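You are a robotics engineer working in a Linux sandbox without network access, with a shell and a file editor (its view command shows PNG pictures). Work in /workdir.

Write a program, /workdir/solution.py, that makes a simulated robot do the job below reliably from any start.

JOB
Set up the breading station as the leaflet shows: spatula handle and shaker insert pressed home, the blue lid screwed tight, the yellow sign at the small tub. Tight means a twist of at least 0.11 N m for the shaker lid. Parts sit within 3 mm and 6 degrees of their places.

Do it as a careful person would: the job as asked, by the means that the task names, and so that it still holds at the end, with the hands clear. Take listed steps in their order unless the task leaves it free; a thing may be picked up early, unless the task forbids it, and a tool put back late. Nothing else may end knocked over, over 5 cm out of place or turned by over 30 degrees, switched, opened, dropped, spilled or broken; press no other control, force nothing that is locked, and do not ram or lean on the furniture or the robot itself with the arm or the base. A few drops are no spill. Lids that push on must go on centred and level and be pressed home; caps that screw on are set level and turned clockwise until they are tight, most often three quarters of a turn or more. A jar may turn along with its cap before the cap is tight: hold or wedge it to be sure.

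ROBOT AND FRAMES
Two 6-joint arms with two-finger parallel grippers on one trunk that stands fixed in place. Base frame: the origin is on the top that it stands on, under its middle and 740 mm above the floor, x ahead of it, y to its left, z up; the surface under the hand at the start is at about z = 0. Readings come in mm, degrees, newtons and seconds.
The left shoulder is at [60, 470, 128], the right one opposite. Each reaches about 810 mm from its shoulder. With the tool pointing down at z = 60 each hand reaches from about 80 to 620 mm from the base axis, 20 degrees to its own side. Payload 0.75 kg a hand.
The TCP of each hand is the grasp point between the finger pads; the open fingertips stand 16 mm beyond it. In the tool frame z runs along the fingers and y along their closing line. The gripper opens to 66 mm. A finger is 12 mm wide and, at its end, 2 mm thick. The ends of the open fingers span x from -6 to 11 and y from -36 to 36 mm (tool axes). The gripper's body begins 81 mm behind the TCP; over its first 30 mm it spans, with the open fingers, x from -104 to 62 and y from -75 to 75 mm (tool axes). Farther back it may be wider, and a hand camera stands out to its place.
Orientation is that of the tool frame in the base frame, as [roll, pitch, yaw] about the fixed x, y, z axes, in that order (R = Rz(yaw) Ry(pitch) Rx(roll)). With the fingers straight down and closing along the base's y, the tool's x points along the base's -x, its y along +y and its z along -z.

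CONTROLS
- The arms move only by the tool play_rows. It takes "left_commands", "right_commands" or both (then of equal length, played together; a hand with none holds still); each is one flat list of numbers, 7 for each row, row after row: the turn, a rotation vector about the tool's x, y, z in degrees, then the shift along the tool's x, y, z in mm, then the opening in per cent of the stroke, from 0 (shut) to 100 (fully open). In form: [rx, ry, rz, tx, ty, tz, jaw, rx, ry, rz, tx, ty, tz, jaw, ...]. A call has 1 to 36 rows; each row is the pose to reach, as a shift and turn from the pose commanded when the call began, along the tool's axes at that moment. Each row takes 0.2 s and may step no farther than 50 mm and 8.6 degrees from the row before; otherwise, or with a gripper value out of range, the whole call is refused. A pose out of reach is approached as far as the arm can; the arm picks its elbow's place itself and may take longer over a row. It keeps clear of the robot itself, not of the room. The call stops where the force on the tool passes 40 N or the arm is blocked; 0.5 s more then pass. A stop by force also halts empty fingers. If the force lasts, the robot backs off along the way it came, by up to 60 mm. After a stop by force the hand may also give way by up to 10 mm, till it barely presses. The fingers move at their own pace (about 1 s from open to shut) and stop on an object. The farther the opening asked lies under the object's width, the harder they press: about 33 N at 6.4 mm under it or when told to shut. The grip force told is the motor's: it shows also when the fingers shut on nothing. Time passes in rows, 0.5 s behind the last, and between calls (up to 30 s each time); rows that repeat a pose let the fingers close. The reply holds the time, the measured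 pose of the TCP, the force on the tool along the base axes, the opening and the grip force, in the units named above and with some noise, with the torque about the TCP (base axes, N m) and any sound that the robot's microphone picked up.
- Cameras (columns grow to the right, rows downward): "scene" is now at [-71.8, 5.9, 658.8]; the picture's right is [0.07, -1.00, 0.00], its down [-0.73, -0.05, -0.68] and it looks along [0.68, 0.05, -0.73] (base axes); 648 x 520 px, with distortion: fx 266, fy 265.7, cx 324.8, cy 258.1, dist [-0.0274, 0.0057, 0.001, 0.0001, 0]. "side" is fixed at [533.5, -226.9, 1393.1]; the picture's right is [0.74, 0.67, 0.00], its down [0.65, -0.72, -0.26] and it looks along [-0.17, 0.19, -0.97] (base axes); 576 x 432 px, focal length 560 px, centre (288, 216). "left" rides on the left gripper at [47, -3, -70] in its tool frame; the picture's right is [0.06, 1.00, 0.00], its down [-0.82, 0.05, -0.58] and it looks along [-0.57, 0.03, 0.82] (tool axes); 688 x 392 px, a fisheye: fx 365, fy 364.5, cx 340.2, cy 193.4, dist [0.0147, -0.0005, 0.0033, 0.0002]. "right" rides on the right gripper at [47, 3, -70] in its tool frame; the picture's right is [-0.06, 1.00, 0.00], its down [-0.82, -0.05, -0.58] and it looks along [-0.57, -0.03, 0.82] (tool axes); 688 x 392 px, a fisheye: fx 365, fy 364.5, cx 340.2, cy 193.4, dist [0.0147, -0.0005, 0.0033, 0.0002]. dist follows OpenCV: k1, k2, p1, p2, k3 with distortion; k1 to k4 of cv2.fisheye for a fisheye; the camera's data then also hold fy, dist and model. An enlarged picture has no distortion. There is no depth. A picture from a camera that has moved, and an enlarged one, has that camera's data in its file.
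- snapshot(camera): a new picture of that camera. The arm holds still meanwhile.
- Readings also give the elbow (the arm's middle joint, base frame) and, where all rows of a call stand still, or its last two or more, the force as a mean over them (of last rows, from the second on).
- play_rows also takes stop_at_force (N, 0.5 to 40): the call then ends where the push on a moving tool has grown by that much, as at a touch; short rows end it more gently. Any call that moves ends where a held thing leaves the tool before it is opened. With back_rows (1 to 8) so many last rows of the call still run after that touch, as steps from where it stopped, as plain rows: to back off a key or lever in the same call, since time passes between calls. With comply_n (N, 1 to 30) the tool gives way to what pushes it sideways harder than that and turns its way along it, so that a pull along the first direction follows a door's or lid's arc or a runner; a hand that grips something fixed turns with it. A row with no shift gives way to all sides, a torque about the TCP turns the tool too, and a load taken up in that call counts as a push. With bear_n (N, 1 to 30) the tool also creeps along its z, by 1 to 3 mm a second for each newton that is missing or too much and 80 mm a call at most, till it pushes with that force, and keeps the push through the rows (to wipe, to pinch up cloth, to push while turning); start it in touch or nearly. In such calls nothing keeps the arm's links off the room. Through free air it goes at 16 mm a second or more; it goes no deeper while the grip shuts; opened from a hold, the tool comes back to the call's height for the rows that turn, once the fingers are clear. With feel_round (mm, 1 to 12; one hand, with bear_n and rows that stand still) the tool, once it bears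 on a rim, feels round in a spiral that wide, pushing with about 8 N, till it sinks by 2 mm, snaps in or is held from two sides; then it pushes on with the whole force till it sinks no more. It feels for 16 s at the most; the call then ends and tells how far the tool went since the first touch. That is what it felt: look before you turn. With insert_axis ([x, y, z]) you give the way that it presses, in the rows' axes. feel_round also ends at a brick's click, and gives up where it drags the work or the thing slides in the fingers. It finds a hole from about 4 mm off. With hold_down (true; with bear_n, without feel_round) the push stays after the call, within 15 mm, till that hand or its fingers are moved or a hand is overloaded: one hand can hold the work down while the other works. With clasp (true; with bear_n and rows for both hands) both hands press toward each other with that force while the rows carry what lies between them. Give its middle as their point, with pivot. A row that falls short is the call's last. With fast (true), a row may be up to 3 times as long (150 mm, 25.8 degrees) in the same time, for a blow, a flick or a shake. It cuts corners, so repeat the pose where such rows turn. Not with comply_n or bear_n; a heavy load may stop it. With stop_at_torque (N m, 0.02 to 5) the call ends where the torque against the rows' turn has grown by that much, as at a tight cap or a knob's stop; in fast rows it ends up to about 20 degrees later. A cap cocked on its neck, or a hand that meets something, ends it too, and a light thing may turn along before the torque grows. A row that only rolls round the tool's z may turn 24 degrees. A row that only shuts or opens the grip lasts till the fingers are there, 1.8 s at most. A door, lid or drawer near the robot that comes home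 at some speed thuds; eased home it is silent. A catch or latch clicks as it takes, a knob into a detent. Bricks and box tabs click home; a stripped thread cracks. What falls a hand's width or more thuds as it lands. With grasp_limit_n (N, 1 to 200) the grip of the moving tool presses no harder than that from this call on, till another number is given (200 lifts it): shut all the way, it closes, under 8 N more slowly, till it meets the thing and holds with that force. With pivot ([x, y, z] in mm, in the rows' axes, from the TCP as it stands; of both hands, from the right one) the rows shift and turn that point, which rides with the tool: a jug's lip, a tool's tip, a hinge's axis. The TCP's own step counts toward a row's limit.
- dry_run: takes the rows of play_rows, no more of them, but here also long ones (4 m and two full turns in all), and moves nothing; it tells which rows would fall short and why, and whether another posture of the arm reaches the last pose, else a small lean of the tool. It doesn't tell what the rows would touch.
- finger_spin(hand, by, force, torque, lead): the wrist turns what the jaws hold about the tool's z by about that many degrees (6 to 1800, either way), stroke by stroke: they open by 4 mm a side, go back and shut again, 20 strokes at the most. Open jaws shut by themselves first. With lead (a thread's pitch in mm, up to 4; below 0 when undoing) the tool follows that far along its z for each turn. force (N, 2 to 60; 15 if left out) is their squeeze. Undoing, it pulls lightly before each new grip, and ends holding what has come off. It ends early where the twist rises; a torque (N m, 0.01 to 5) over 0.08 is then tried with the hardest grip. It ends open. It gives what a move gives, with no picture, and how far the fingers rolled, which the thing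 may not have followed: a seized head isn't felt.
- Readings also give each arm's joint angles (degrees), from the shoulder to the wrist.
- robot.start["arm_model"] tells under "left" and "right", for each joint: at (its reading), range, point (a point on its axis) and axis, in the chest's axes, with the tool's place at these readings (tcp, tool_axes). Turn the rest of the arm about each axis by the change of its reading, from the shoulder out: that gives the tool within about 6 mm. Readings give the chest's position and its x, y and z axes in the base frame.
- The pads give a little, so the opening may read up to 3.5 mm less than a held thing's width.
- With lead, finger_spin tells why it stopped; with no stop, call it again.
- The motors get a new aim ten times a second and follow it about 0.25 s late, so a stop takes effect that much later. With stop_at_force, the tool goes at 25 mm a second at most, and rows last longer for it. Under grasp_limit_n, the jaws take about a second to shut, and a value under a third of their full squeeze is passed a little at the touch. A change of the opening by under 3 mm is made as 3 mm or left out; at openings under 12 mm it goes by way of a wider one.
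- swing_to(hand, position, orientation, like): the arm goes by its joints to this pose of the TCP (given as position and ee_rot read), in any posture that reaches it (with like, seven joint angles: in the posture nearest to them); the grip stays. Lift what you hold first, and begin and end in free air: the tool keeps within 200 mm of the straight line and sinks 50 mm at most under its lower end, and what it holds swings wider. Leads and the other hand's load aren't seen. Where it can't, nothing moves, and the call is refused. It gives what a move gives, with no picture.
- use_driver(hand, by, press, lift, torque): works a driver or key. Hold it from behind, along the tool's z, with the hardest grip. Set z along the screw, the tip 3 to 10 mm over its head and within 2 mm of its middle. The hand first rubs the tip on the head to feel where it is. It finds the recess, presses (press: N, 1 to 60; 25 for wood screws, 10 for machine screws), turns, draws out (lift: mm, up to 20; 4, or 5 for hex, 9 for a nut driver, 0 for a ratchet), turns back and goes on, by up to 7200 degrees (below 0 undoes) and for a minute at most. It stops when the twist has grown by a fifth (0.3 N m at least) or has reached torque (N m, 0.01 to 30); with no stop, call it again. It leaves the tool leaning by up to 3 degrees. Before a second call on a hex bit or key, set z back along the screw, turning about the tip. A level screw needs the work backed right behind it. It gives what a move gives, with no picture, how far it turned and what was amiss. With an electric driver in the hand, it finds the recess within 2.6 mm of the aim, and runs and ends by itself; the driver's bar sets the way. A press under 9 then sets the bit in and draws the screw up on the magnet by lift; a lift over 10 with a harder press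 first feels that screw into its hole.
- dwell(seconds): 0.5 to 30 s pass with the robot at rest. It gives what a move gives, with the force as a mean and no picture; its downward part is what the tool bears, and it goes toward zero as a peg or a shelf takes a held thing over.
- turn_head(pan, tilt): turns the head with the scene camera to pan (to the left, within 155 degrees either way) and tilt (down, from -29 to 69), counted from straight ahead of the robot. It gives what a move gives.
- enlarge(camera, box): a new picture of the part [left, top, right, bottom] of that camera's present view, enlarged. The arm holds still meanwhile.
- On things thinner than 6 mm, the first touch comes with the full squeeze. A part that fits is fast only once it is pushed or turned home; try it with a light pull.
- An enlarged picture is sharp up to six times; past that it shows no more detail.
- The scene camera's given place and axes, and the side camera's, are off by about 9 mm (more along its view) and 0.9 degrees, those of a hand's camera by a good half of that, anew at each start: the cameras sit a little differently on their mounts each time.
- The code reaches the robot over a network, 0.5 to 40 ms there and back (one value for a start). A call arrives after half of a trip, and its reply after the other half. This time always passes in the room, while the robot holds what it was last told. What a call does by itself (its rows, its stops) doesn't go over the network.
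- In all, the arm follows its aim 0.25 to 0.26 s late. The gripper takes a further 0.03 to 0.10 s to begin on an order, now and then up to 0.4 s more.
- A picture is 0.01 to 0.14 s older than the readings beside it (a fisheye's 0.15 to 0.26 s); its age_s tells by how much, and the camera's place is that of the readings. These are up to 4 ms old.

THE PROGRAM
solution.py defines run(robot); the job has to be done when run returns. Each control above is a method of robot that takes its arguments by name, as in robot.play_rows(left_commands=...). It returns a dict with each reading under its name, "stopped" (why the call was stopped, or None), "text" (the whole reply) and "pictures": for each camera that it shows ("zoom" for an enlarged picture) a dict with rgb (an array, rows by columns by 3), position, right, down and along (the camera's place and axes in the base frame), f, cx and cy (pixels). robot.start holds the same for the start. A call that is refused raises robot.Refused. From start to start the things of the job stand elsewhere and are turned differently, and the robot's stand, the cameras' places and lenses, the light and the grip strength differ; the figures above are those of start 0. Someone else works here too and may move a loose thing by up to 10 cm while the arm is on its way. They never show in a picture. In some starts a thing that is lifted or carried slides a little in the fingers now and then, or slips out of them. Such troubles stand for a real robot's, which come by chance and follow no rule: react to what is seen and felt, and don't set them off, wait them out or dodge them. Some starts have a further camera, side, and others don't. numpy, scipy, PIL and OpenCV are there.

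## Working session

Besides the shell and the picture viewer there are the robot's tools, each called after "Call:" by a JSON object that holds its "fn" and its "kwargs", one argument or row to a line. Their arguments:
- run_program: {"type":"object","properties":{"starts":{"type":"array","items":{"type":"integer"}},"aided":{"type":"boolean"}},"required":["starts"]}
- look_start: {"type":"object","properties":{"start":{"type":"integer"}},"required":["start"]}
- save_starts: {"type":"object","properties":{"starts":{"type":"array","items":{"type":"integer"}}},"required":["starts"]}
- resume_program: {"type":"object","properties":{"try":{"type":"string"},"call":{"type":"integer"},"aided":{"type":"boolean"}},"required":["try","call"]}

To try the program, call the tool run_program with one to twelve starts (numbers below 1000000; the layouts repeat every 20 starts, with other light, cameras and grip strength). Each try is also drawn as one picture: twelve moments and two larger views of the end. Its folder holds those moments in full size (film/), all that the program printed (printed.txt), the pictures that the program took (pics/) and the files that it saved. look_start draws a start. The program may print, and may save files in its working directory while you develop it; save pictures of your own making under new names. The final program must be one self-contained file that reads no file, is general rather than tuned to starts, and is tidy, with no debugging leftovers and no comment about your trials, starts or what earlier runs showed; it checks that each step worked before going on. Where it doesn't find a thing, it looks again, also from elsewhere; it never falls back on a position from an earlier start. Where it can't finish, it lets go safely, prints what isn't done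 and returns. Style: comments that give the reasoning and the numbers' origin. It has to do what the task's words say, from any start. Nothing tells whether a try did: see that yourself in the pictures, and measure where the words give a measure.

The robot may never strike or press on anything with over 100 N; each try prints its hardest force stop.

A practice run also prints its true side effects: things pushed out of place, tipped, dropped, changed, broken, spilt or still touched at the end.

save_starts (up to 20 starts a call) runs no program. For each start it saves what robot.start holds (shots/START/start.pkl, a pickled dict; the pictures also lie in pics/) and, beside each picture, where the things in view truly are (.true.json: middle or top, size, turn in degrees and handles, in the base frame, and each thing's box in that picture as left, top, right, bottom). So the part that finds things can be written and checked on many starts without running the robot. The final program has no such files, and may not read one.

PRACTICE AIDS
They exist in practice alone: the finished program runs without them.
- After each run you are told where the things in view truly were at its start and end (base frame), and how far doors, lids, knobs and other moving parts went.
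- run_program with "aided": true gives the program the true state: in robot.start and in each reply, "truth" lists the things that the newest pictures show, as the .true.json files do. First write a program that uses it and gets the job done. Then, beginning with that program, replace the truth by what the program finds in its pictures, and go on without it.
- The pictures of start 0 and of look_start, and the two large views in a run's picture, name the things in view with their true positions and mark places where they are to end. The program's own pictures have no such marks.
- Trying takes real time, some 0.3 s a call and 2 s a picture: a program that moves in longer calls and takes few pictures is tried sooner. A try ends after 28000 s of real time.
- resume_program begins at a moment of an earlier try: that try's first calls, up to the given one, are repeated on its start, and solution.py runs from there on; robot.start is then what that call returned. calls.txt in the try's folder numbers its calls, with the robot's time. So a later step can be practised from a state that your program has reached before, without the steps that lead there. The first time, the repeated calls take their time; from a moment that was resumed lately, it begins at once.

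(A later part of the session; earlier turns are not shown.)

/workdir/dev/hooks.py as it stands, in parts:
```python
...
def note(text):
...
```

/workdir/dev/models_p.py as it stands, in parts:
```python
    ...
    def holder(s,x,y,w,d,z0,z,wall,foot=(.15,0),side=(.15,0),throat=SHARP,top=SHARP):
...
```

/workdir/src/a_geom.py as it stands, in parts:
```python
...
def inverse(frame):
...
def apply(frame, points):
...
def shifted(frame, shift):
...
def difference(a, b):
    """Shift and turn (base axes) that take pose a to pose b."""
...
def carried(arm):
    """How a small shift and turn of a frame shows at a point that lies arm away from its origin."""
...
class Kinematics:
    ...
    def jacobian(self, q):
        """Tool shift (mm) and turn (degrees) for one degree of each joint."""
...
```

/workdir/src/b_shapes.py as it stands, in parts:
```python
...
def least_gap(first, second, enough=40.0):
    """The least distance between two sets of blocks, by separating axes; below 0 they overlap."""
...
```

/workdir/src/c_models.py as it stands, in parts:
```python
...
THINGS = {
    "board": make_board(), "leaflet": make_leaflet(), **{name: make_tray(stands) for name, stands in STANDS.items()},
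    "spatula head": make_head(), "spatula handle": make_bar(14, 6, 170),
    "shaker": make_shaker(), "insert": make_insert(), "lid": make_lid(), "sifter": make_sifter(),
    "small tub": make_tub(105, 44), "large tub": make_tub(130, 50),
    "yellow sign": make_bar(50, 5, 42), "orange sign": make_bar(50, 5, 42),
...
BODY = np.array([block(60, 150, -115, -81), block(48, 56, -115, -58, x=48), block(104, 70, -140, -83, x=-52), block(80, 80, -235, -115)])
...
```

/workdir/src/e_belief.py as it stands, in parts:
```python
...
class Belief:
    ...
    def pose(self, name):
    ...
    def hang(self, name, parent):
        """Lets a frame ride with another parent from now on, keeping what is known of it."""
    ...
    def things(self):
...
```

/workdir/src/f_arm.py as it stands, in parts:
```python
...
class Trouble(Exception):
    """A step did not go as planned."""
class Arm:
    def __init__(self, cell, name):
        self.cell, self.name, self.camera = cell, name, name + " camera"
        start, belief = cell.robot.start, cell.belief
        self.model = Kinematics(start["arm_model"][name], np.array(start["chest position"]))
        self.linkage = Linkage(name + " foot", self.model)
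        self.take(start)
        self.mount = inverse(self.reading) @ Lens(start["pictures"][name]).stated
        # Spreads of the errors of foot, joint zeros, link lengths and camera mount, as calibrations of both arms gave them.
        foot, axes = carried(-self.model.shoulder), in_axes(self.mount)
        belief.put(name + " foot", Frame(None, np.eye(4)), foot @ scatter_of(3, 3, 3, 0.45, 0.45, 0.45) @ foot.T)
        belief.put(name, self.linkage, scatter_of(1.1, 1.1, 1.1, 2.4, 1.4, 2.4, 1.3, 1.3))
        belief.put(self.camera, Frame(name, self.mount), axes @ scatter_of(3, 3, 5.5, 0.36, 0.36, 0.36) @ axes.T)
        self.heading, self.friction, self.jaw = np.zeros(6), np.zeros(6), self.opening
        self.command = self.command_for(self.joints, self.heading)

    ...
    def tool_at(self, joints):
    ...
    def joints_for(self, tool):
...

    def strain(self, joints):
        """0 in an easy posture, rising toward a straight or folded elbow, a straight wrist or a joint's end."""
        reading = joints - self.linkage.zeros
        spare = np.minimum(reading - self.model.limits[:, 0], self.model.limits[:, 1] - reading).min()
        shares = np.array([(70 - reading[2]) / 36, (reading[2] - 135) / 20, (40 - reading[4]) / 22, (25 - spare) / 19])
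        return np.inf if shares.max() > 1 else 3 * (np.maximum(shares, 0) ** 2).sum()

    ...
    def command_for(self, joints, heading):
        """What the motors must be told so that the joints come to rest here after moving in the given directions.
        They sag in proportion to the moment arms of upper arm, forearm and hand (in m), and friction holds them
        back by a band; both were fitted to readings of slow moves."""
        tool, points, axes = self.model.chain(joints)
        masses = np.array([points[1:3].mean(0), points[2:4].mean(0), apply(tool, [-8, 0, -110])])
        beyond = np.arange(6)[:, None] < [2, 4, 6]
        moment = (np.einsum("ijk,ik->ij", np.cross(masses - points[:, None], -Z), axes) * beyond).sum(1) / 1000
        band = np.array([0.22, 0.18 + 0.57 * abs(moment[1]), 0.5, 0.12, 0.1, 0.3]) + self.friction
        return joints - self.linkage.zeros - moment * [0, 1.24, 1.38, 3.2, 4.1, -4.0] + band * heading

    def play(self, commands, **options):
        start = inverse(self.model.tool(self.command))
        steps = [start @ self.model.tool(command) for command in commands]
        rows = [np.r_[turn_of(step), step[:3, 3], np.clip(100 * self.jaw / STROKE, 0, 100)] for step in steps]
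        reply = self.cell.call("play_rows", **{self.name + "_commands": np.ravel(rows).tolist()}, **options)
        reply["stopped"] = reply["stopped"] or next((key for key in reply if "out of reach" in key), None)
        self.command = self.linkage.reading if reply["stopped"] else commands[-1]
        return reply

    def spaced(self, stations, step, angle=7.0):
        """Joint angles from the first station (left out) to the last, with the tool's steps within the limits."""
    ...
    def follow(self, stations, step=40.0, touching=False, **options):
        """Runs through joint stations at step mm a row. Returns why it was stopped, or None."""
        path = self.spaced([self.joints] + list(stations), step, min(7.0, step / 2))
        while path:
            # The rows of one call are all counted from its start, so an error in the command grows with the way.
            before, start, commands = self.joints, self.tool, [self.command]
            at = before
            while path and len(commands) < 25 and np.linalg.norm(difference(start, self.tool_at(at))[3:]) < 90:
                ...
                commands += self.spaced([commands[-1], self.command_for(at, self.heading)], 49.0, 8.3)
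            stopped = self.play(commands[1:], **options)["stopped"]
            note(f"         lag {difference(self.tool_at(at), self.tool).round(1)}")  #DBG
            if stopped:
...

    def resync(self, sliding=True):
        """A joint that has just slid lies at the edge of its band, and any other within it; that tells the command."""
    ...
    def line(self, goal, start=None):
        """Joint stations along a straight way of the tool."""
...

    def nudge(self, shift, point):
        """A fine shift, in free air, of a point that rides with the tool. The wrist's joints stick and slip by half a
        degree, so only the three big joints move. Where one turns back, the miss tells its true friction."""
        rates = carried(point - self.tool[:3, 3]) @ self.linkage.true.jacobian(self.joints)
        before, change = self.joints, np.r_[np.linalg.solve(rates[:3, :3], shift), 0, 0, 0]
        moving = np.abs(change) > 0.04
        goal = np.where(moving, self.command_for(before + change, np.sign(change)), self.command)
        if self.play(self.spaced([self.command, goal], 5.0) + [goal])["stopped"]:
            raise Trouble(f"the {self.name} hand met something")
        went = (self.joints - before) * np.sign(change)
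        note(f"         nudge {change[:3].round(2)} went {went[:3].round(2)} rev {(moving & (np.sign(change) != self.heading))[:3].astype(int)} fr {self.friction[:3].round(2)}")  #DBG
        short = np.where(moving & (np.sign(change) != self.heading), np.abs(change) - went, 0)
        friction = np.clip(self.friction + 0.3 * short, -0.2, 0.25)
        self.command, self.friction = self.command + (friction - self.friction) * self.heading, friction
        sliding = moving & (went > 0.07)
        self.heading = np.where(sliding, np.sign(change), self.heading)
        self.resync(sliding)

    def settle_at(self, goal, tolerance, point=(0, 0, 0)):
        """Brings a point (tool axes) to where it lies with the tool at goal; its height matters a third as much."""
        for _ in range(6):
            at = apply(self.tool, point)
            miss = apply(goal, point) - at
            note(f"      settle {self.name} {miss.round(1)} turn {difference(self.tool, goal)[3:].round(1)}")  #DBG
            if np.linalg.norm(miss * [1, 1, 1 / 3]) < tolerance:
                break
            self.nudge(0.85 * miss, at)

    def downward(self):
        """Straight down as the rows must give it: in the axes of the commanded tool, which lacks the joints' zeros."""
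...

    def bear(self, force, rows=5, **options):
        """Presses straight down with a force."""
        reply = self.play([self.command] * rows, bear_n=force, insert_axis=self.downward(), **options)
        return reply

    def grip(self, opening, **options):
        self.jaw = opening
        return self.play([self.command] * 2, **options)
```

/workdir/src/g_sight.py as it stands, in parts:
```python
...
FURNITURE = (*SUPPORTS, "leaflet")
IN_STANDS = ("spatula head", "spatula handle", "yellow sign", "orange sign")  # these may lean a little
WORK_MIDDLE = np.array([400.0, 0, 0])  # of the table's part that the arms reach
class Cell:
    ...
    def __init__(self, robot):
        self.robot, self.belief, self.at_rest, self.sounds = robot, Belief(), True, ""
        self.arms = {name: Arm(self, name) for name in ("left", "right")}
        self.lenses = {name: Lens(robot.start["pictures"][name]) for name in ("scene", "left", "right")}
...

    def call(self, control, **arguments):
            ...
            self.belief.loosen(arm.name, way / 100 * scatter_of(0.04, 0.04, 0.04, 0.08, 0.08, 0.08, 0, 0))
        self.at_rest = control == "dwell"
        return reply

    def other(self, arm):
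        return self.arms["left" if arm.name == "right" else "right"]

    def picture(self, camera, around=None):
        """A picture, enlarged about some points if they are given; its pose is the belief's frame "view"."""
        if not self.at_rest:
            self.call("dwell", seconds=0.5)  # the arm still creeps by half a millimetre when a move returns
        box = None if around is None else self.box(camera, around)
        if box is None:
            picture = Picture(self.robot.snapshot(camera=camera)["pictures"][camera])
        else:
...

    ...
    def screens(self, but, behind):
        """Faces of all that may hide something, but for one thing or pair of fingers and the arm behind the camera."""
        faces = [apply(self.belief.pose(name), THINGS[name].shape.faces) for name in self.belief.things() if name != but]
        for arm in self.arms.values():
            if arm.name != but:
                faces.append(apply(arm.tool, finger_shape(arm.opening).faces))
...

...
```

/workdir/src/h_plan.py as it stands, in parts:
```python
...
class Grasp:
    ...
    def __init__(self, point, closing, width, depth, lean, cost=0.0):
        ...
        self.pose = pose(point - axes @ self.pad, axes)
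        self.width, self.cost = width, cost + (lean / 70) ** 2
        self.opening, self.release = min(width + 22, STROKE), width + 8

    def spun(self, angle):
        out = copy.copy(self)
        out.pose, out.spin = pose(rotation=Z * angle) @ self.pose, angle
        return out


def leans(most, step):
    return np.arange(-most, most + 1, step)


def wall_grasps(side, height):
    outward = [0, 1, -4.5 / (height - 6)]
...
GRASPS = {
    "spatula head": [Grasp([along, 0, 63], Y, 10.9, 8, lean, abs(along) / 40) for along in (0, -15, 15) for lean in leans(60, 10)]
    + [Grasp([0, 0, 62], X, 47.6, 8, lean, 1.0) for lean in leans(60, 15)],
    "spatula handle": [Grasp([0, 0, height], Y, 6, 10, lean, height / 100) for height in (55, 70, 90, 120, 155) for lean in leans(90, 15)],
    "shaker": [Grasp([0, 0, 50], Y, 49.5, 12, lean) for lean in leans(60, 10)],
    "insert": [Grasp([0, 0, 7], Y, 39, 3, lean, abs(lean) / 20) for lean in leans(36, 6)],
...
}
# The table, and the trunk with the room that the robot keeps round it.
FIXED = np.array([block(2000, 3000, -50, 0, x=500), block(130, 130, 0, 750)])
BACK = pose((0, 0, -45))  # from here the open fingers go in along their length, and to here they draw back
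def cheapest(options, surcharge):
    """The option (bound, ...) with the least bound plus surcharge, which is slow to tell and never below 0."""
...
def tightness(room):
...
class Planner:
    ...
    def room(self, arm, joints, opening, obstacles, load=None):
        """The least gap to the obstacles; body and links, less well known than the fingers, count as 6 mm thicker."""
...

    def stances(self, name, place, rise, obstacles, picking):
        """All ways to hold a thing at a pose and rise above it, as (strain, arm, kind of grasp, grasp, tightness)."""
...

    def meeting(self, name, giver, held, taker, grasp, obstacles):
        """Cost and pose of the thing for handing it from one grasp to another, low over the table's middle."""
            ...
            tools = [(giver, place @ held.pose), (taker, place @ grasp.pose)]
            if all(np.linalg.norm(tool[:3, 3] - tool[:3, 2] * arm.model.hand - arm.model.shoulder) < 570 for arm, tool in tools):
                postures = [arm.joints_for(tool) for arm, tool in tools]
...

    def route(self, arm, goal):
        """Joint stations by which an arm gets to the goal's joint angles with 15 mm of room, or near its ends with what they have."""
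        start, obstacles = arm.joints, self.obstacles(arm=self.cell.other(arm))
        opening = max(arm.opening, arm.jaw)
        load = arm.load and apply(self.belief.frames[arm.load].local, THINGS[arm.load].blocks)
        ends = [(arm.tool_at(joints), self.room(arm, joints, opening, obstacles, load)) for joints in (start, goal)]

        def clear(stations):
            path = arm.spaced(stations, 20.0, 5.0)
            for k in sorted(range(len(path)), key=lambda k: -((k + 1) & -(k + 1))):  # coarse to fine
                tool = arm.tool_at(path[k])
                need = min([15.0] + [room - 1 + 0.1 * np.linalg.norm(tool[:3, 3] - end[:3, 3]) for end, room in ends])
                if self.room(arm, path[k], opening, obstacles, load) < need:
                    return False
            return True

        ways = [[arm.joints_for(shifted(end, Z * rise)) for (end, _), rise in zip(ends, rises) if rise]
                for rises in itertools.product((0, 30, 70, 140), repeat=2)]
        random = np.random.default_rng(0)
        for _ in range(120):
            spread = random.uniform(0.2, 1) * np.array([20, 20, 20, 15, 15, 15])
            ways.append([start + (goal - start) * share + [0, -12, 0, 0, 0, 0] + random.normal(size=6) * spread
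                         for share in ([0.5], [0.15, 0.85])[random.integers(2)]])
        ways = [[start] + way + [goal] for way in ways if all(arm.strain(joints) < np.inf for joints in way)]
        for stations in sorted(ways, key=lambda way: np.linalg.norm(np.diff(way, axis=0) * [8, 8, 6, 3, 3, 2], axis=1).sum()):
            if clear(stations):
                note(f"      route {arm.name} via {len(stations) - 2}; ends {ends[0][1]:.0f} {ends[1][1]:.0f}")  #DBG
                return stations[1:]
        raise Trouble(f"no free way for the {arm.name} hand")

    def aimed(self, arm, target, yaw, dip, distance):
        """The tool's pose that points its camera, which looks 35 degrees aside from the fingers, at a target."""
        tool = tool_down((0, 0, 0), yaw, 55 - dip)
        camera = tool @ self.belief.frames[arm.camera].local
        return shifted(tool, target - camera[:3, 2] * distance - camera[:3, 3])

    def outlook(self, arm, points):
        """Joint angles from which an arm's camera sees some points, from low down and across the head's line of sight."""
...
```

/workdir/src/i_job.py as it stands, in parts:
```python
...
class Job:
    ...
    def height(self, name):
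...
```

```bash
cd /workdir && cp -r src /tmp/src_ctx3 && cat dev/sub.py && python3 - <<'EOF'
import re
def sub(f,a,b):
    s=open(f).read(); assert s.count(a)==1,(f,a,s.count(a)); open(f,'w').write(s.replace(a,b))
def cut(f,a,b,new):
    s=open(f).read(); i=s.index(a); j=s.index(b,i) if b else len(s); open(f,'w').write(s[:i]+new+s[j:])

f='src/f_arm.py'
sub(f,'''        self.heading, self.friction, self.jaw = np.zeros(6), np.zeros(6), self.opening
''','''        self.heading, self.jaw, self.grasp, self.held_at = np.zeros(6), self.opening, None, 0.0
''')
sub(f,"0.5, 0.12, 0.1, 0.3]) + self.friction","0.5, 0.12, 0.1, 0.3])")
sub(f,'''        self.command = self.linkage.reading if reply["stopped"] else commands[-1]
        return reply
''','''        self.command = self.linkage.reading if reply["stopped"] else commands[-1]
        self.cell.check_loads()
        return reply["stopped"]
''')
sub(f,'''stopped = self.play(commands[1:], **options)["stopped"]''','''stopped = self.play(commands[1:], **options)''')
cut(f,"    def nudge(self","    def downward",'''    def nudge(self, shift, point):
        """A fine shift, in free air, of a point that rides with the tool. The wrist's joints stick and slip by half a
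        degree, so only the three big joints move."""
        rates = carried(point - self.tool[:3, 3]) @ self.linkage.true.jacobian(self.joints)
        before, change = self.joints, np.r_[np.linalg.solve(rates[:3, :3], shift), 0, 0, 0]
        moving = np.abs(change) > 0.04
        # A joint that turns back overshoots if it is given its whole band at once.
        heading = np.sign(change) * np.where(np.sign(change) == self.heading, 1.0, 0.75)
        goal = np.where(moving, self.command_for(before + change, heading), self.command)
        if self.play(self.spaced([self.command, goal], 5.0) + [goal]):
            raise Trouble(f"the {self.name} hand met something")
        went = (self.joints - before) * np.sign(change)
        note(f"         nudge {change[:3].round(2)} went {went[:3].round(2)} rev {(moving & (np.sign(change) != self.heading))[:3].astype(int)}")  #DBG
        sliding = moving & (went > 0.07)
        self.heading = np.where(sliding, np.sign(change), self.heading)
        self.resync(sliding)

    def settle_at(self, goal, tolerance, point):
        """Brings a point (tool axes) to where it lies with the tool at goal, within a tolerance across and one in height."""
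        for _ in range(6):
            at = apply(self.tool, point)
            miss = apply(goal, point) - at
            note(f"      settle {self.name} {miss.round(1)} turn {difference(self.tool, goal)[3:].round(1)}")  #DBG
            if np.linalg.norm(miss / np.repeat(tolerance, (2, 1))) < 1:
                break
            self.nudge(0.85 * miss, at)

''')
cut(f,"    def bear(self",None,'''    def bear(self, force, rows=5, **options):
        """Presses straight down with a force; the push stays till it is eased."""
        return self.play([self.command] * rows, bear_n=force, insert_axis=self.downward(), **options)

    def ease(self):
        """Takes all push off the tool, which would else spring on by up to 25 mm when the fingers open."""
        if not self.bear(1, comply_n=1.5):
            self.resync(False)

    def grip(self, opening, **options):
        self.jaw = opening
        self.play([self.command] * 2, **options)
''')

f='src/g_sight.py'
sub(f,'''        self.at_rest = control == "dwell"
        return reply
''','''        self.at_rest = control == "dwell"
        self.sounds += str(reply.get("heard", ""))
        return reply

    def check_loads(self):
        """Fingers that have shut farther than on their load have lost it."""
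        for arm in self.arms.values():
            name = arm.load
            if name and arm.opening < max(arm.held_at - 4, arm.held_at / 2):
                self.belief.hang(name, None)
                self.doubtful.add(name)
                raise Trouble(f"the {name} slipped out of the fingers")
''')
sub(f,'''        self.arms = {name: Arm(self, name)''','''        self.doubtful = set()  # things that are no longer where the belief has them
        self.arms = {name: Arm(self, name)''')
sub(f,'''            self.call("dwell", seconds=0.5)  # the arm still creeps by half a millimetre when a move returns
''','''            self.call("dwell", seconds=0.5)  # the arm still creeps by half a millimetre when a move returns
            self.check_loads()
''')
sub(f,'''for name in self.belief.things() if name != but]
        for arm''','''for name in self.belief.things()
                 if name != but and name not in self.doubtful]
        for arm''')

f='src/h_plan.py'
sub(f,'''        self.width, self.cost = width, cost + (lean / 70) ** 2
''','''        self.width, self.cost, self.kind, self.spin = width, cost + (lean / 70) ** 2, self, 0
''')
sub(f,'''        out.pose, out.spin = pose(rotation=Z * angle) @ self.pose, angle
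        return out
''','''        out.pose, out.spin = pose(rotation=Z * angle) @ self.pose, angle
        return out

    def as_held(self, local):
        """The grasp as it has turned out, with the thing at this pose in the tool's axes."""
        out = copy.copy(self)
        out.pose, out.cost, out.kind, out.spin = inverse(local), 0.0, out, 0
        return out
''')
sub(f,'''# The table, and the trunk''','''GRASPS = {name: [grasp for grasp in grasps if least_gap(apply(grasp.pose, BODY), THINGS[name].blocks) > 6]
          for name, grasps in GRASPS.items()}
# The table, and the trunk''')
cut(f,"    def stances(self","    def meeting(",'''    def stances(self, name, place, rise, obstacles, holds, picking):
        """All ways to hold a thing at a pose and rise above it, as (strain, arm, grasp, tightness)."""
        out = []
        for (arm, base), angle in itertools.product(holds, range(0, 360, THINGS[name].period or 15)):
            grasp = base.spun(angle)
            tool = place @ grasp.pose
            if tool[2, 2] > 0.2 or not arm.within(tool, 600):
                continue
            postures = [arm.joints_for(t) for t in (tool, tool @ BACK, shifted(tool, Z * rise))]
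            strain = max(arm.strain(joints) for joints in postures)
            if strain < np.inf:
                opening = grasp.opening if picking else grasp.release
                tight = functools.cache(functools.partial(self.tightness_of, arm, postures, opening, obstacles))
                out.append((strain + grasp.cost / 2, arm, grasp, tight))
        return out

    def tightness_of(self, arm, postures, opening, obstacles):
        return tightness(min(self.room(arm, joints, opening, obstacles) for joints in postures))

    def transfer(self, name, seat, rises, holder):
        """How to bring a thing to its seat from where it stands or is held: (arm, grasp), the second hand's (arm, grasp,
        meeting place) or None, and the angle by which the thing will sit turned in its seat, as its symmetry allows."""
        obstacles = self.obstacles(but=[name])
        holds = list(itertools.product(self.cell.arms.values(), GRASPS[name]))
        if holder:
            held = holder.grasp.as_held(self.belief.frames[name].local)
            picks, holds = [(0.0, holder, held, lambda: 0.0)], [(holder, held)] + [hold for hold in holds if hold[0] is not holder]
        else:
            picks = self.stances(name, self.belief.pose(name), rises[0], obstacles, holds, True)
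        places = self.stances(name, seat, rises[1], obstacles, holds, False)
        turned = 0.0 if THINGS[name].period == 0 else np.inf if name in SIGNS else 4.0
        direct = [(a[0] + b[0] + (turned if a[2].spin != b[2].spin else 0), a, b)
                  for a in picks for b in places if a[1] is b[1] and a[2].kind is b[2].kind]
        cost, option = cheapest(direct, lambda option: option[1][3]() + option[2][3]())
        plan = option and (option[1][1:3], None, option[2][2].spin - option[1][2].spin)
        note(f"   plan {name}: {len(picks)} picks {len(places)} places, direct {cost:.1f}")  #DBG
        extra = 3.0  # a second grasp is a second chance of a mishap
        if cost > extra + 1:
            picks, places = ([s for s in sorted(stances, key=lambda s: s[0])[:150] if s[3]() < np.inf] for stances in (picks, places))
            pairs = [(extra + a[0] + b[0] + a[3]() + b[3](), a, b) for a in picks for b in places if a[1] is not b[1]]
            meetings = {}

            def surcharge(option):
                price, meetings[option[1][2], option[2][2]] = self.meeting(name, *option[1][1:3], *option[2][1:3], obstacles)
                return price

            other, option = cheapest([pair for pair in pairs if pair[0] < cost], surcharge)
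            note(f"   plan {name}: handover {other:.1f} after {len(meetings)}")  #DBG
            if other < cost:
                first, second = option[1:]
                plan = first[1:3], (*second[1:3], meetings[first[2], second[2]]), 0
        if plan is None:
            raise Trouble(f"no hand can bring the {name} to its place")
        return plan

''')
sub(f,"if all(np.linalg.norm(tool[:3, 3] - tool[:3, 2] * arm.model.hand - arm.model.shoulder) < 570 for arm, tool in tools):","if all(arm.within(tool, 570) for arm, tool in tools):")
cut(f,"    def route(self","    def aimed(",'''    def route(self, arm, goal):
        """Joint stations by which an arm gets to the goal's joint angles with 15 mm of room, or failing that with 8.
        Near its ends the way needs no more room than they have."""
        start, obstacles = arm.joints, self.obstacles(arm=self.cell.other(arm))
        opening = max(arm.opening, arm.jaw)
        load = arm.load and apply(self.belief.frames[arm.load].local, THINGS[arm.load].blocks)
        ends = [(arm.tool_at(joints), self.room(arm, joints, opening, obstacles, load)) for joints in (start, goal)]

        def clear(stations, margin, grace):
            path = arm.spaced(stations, 20.0, 5.0)
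            for k in sorted(range(len(path)), key=lambda k: -((k + 1) & -(k + 1))):  # coarse to fine
                tool = arm.tool_at(path[k])
                need = min(room - 1 + 0.2 * max(np.linalg.norm(tool[:3, 3] - end[:3, 3]) - grace, 0) for end, room in ends)
                if self.room(arm, path[k], opening, obstacles, load) < min(margin, need):
                    return False
            return True

        # A way may leave each end upward or backward along the fingers, and may pass a point off the straight line.
        exits = [[[]] + [[arm.joints_for(tool)] for way in (30, 70, 140) for tool in (shifted(end, Z * way), end @ pose(Z * -way))]
                 for end, _ in ends]
        exits = [[way for way in ways if all(arm.strain(joints) < np.inf for joints in way)] for ways in exits]
        ways, random = [a + b for a, b in itertools.product(*exits)], np.random.default_rng(0)
        for _ in range(300):
            spread = random.uniform(0.2, 1) * np.array([25, 20, 20, 15, 15, 15])
            middle = start + (goal - start) * random.uniform(0.2, 0.8) + [0, -12, 0, 0, 0, 0] + random.normal(size=6) * spread
            if arm.strain(middle) < np.inf:
                first, last = (options[random.integers(len(options))] for options in exits)
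                ways.append(first + [middle] + last)
        ways = sorted(([start] + way + [goal] for way in ways),
                      key=lambda way: np.linalg.norm(np.diff(way, axis=0) * [8, 8, 6, 3, 3, 2], axis=1).sum())
        for (margin, grace), stations in itertools.product(((15, 10), (8, 70)), ways):
            if clear(stations, margin, grace):
                note(f"      route {arm.name} via {len(stations) - 2} margin {margin}; ends {ends[0][1]:.0f} {ends[1][1]:.0f}")  #DBG
                return stations[1:]
        raise Trouble(f"no free way for the {arm.name} hand")

''')
sub('src/f_arm.py','''    def strain(self''','''    def within(self, tool, span):
        """Whether the wrist would be no farther than this from the shoulder."""
        return np.linalg.norm(tool[:3, 3] - tool[:3, 2] * self.model.hand - self.model.shoulder) < span

    def strain(self''')
sub('src/g_sight.py','''IN_STANDS = ("spatula head", "spatula handle", "yellow sign", "orange sign")  # these may lean a little''','''SIGNS = ("yellow sign", "orange sign")
IN_STANDS = ("spatula head", "spatula handle", *SIGNS)  # these may lean a little''')
EOF
```

```text
def sub(f,a,b,n=1):
    f='/workdir/'+f; s=open(f).read(); assert a in s,(f,a); open(f,'w').write(s.replace(a,b,n))
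def cut(f,a,b,new):
    f='/workdir/'+f; s=open(f).read(); i=s.index(a); j=s.index(b,i) if b else len(s); open(f,'w').write(s[:i]+new+s[j:])
```

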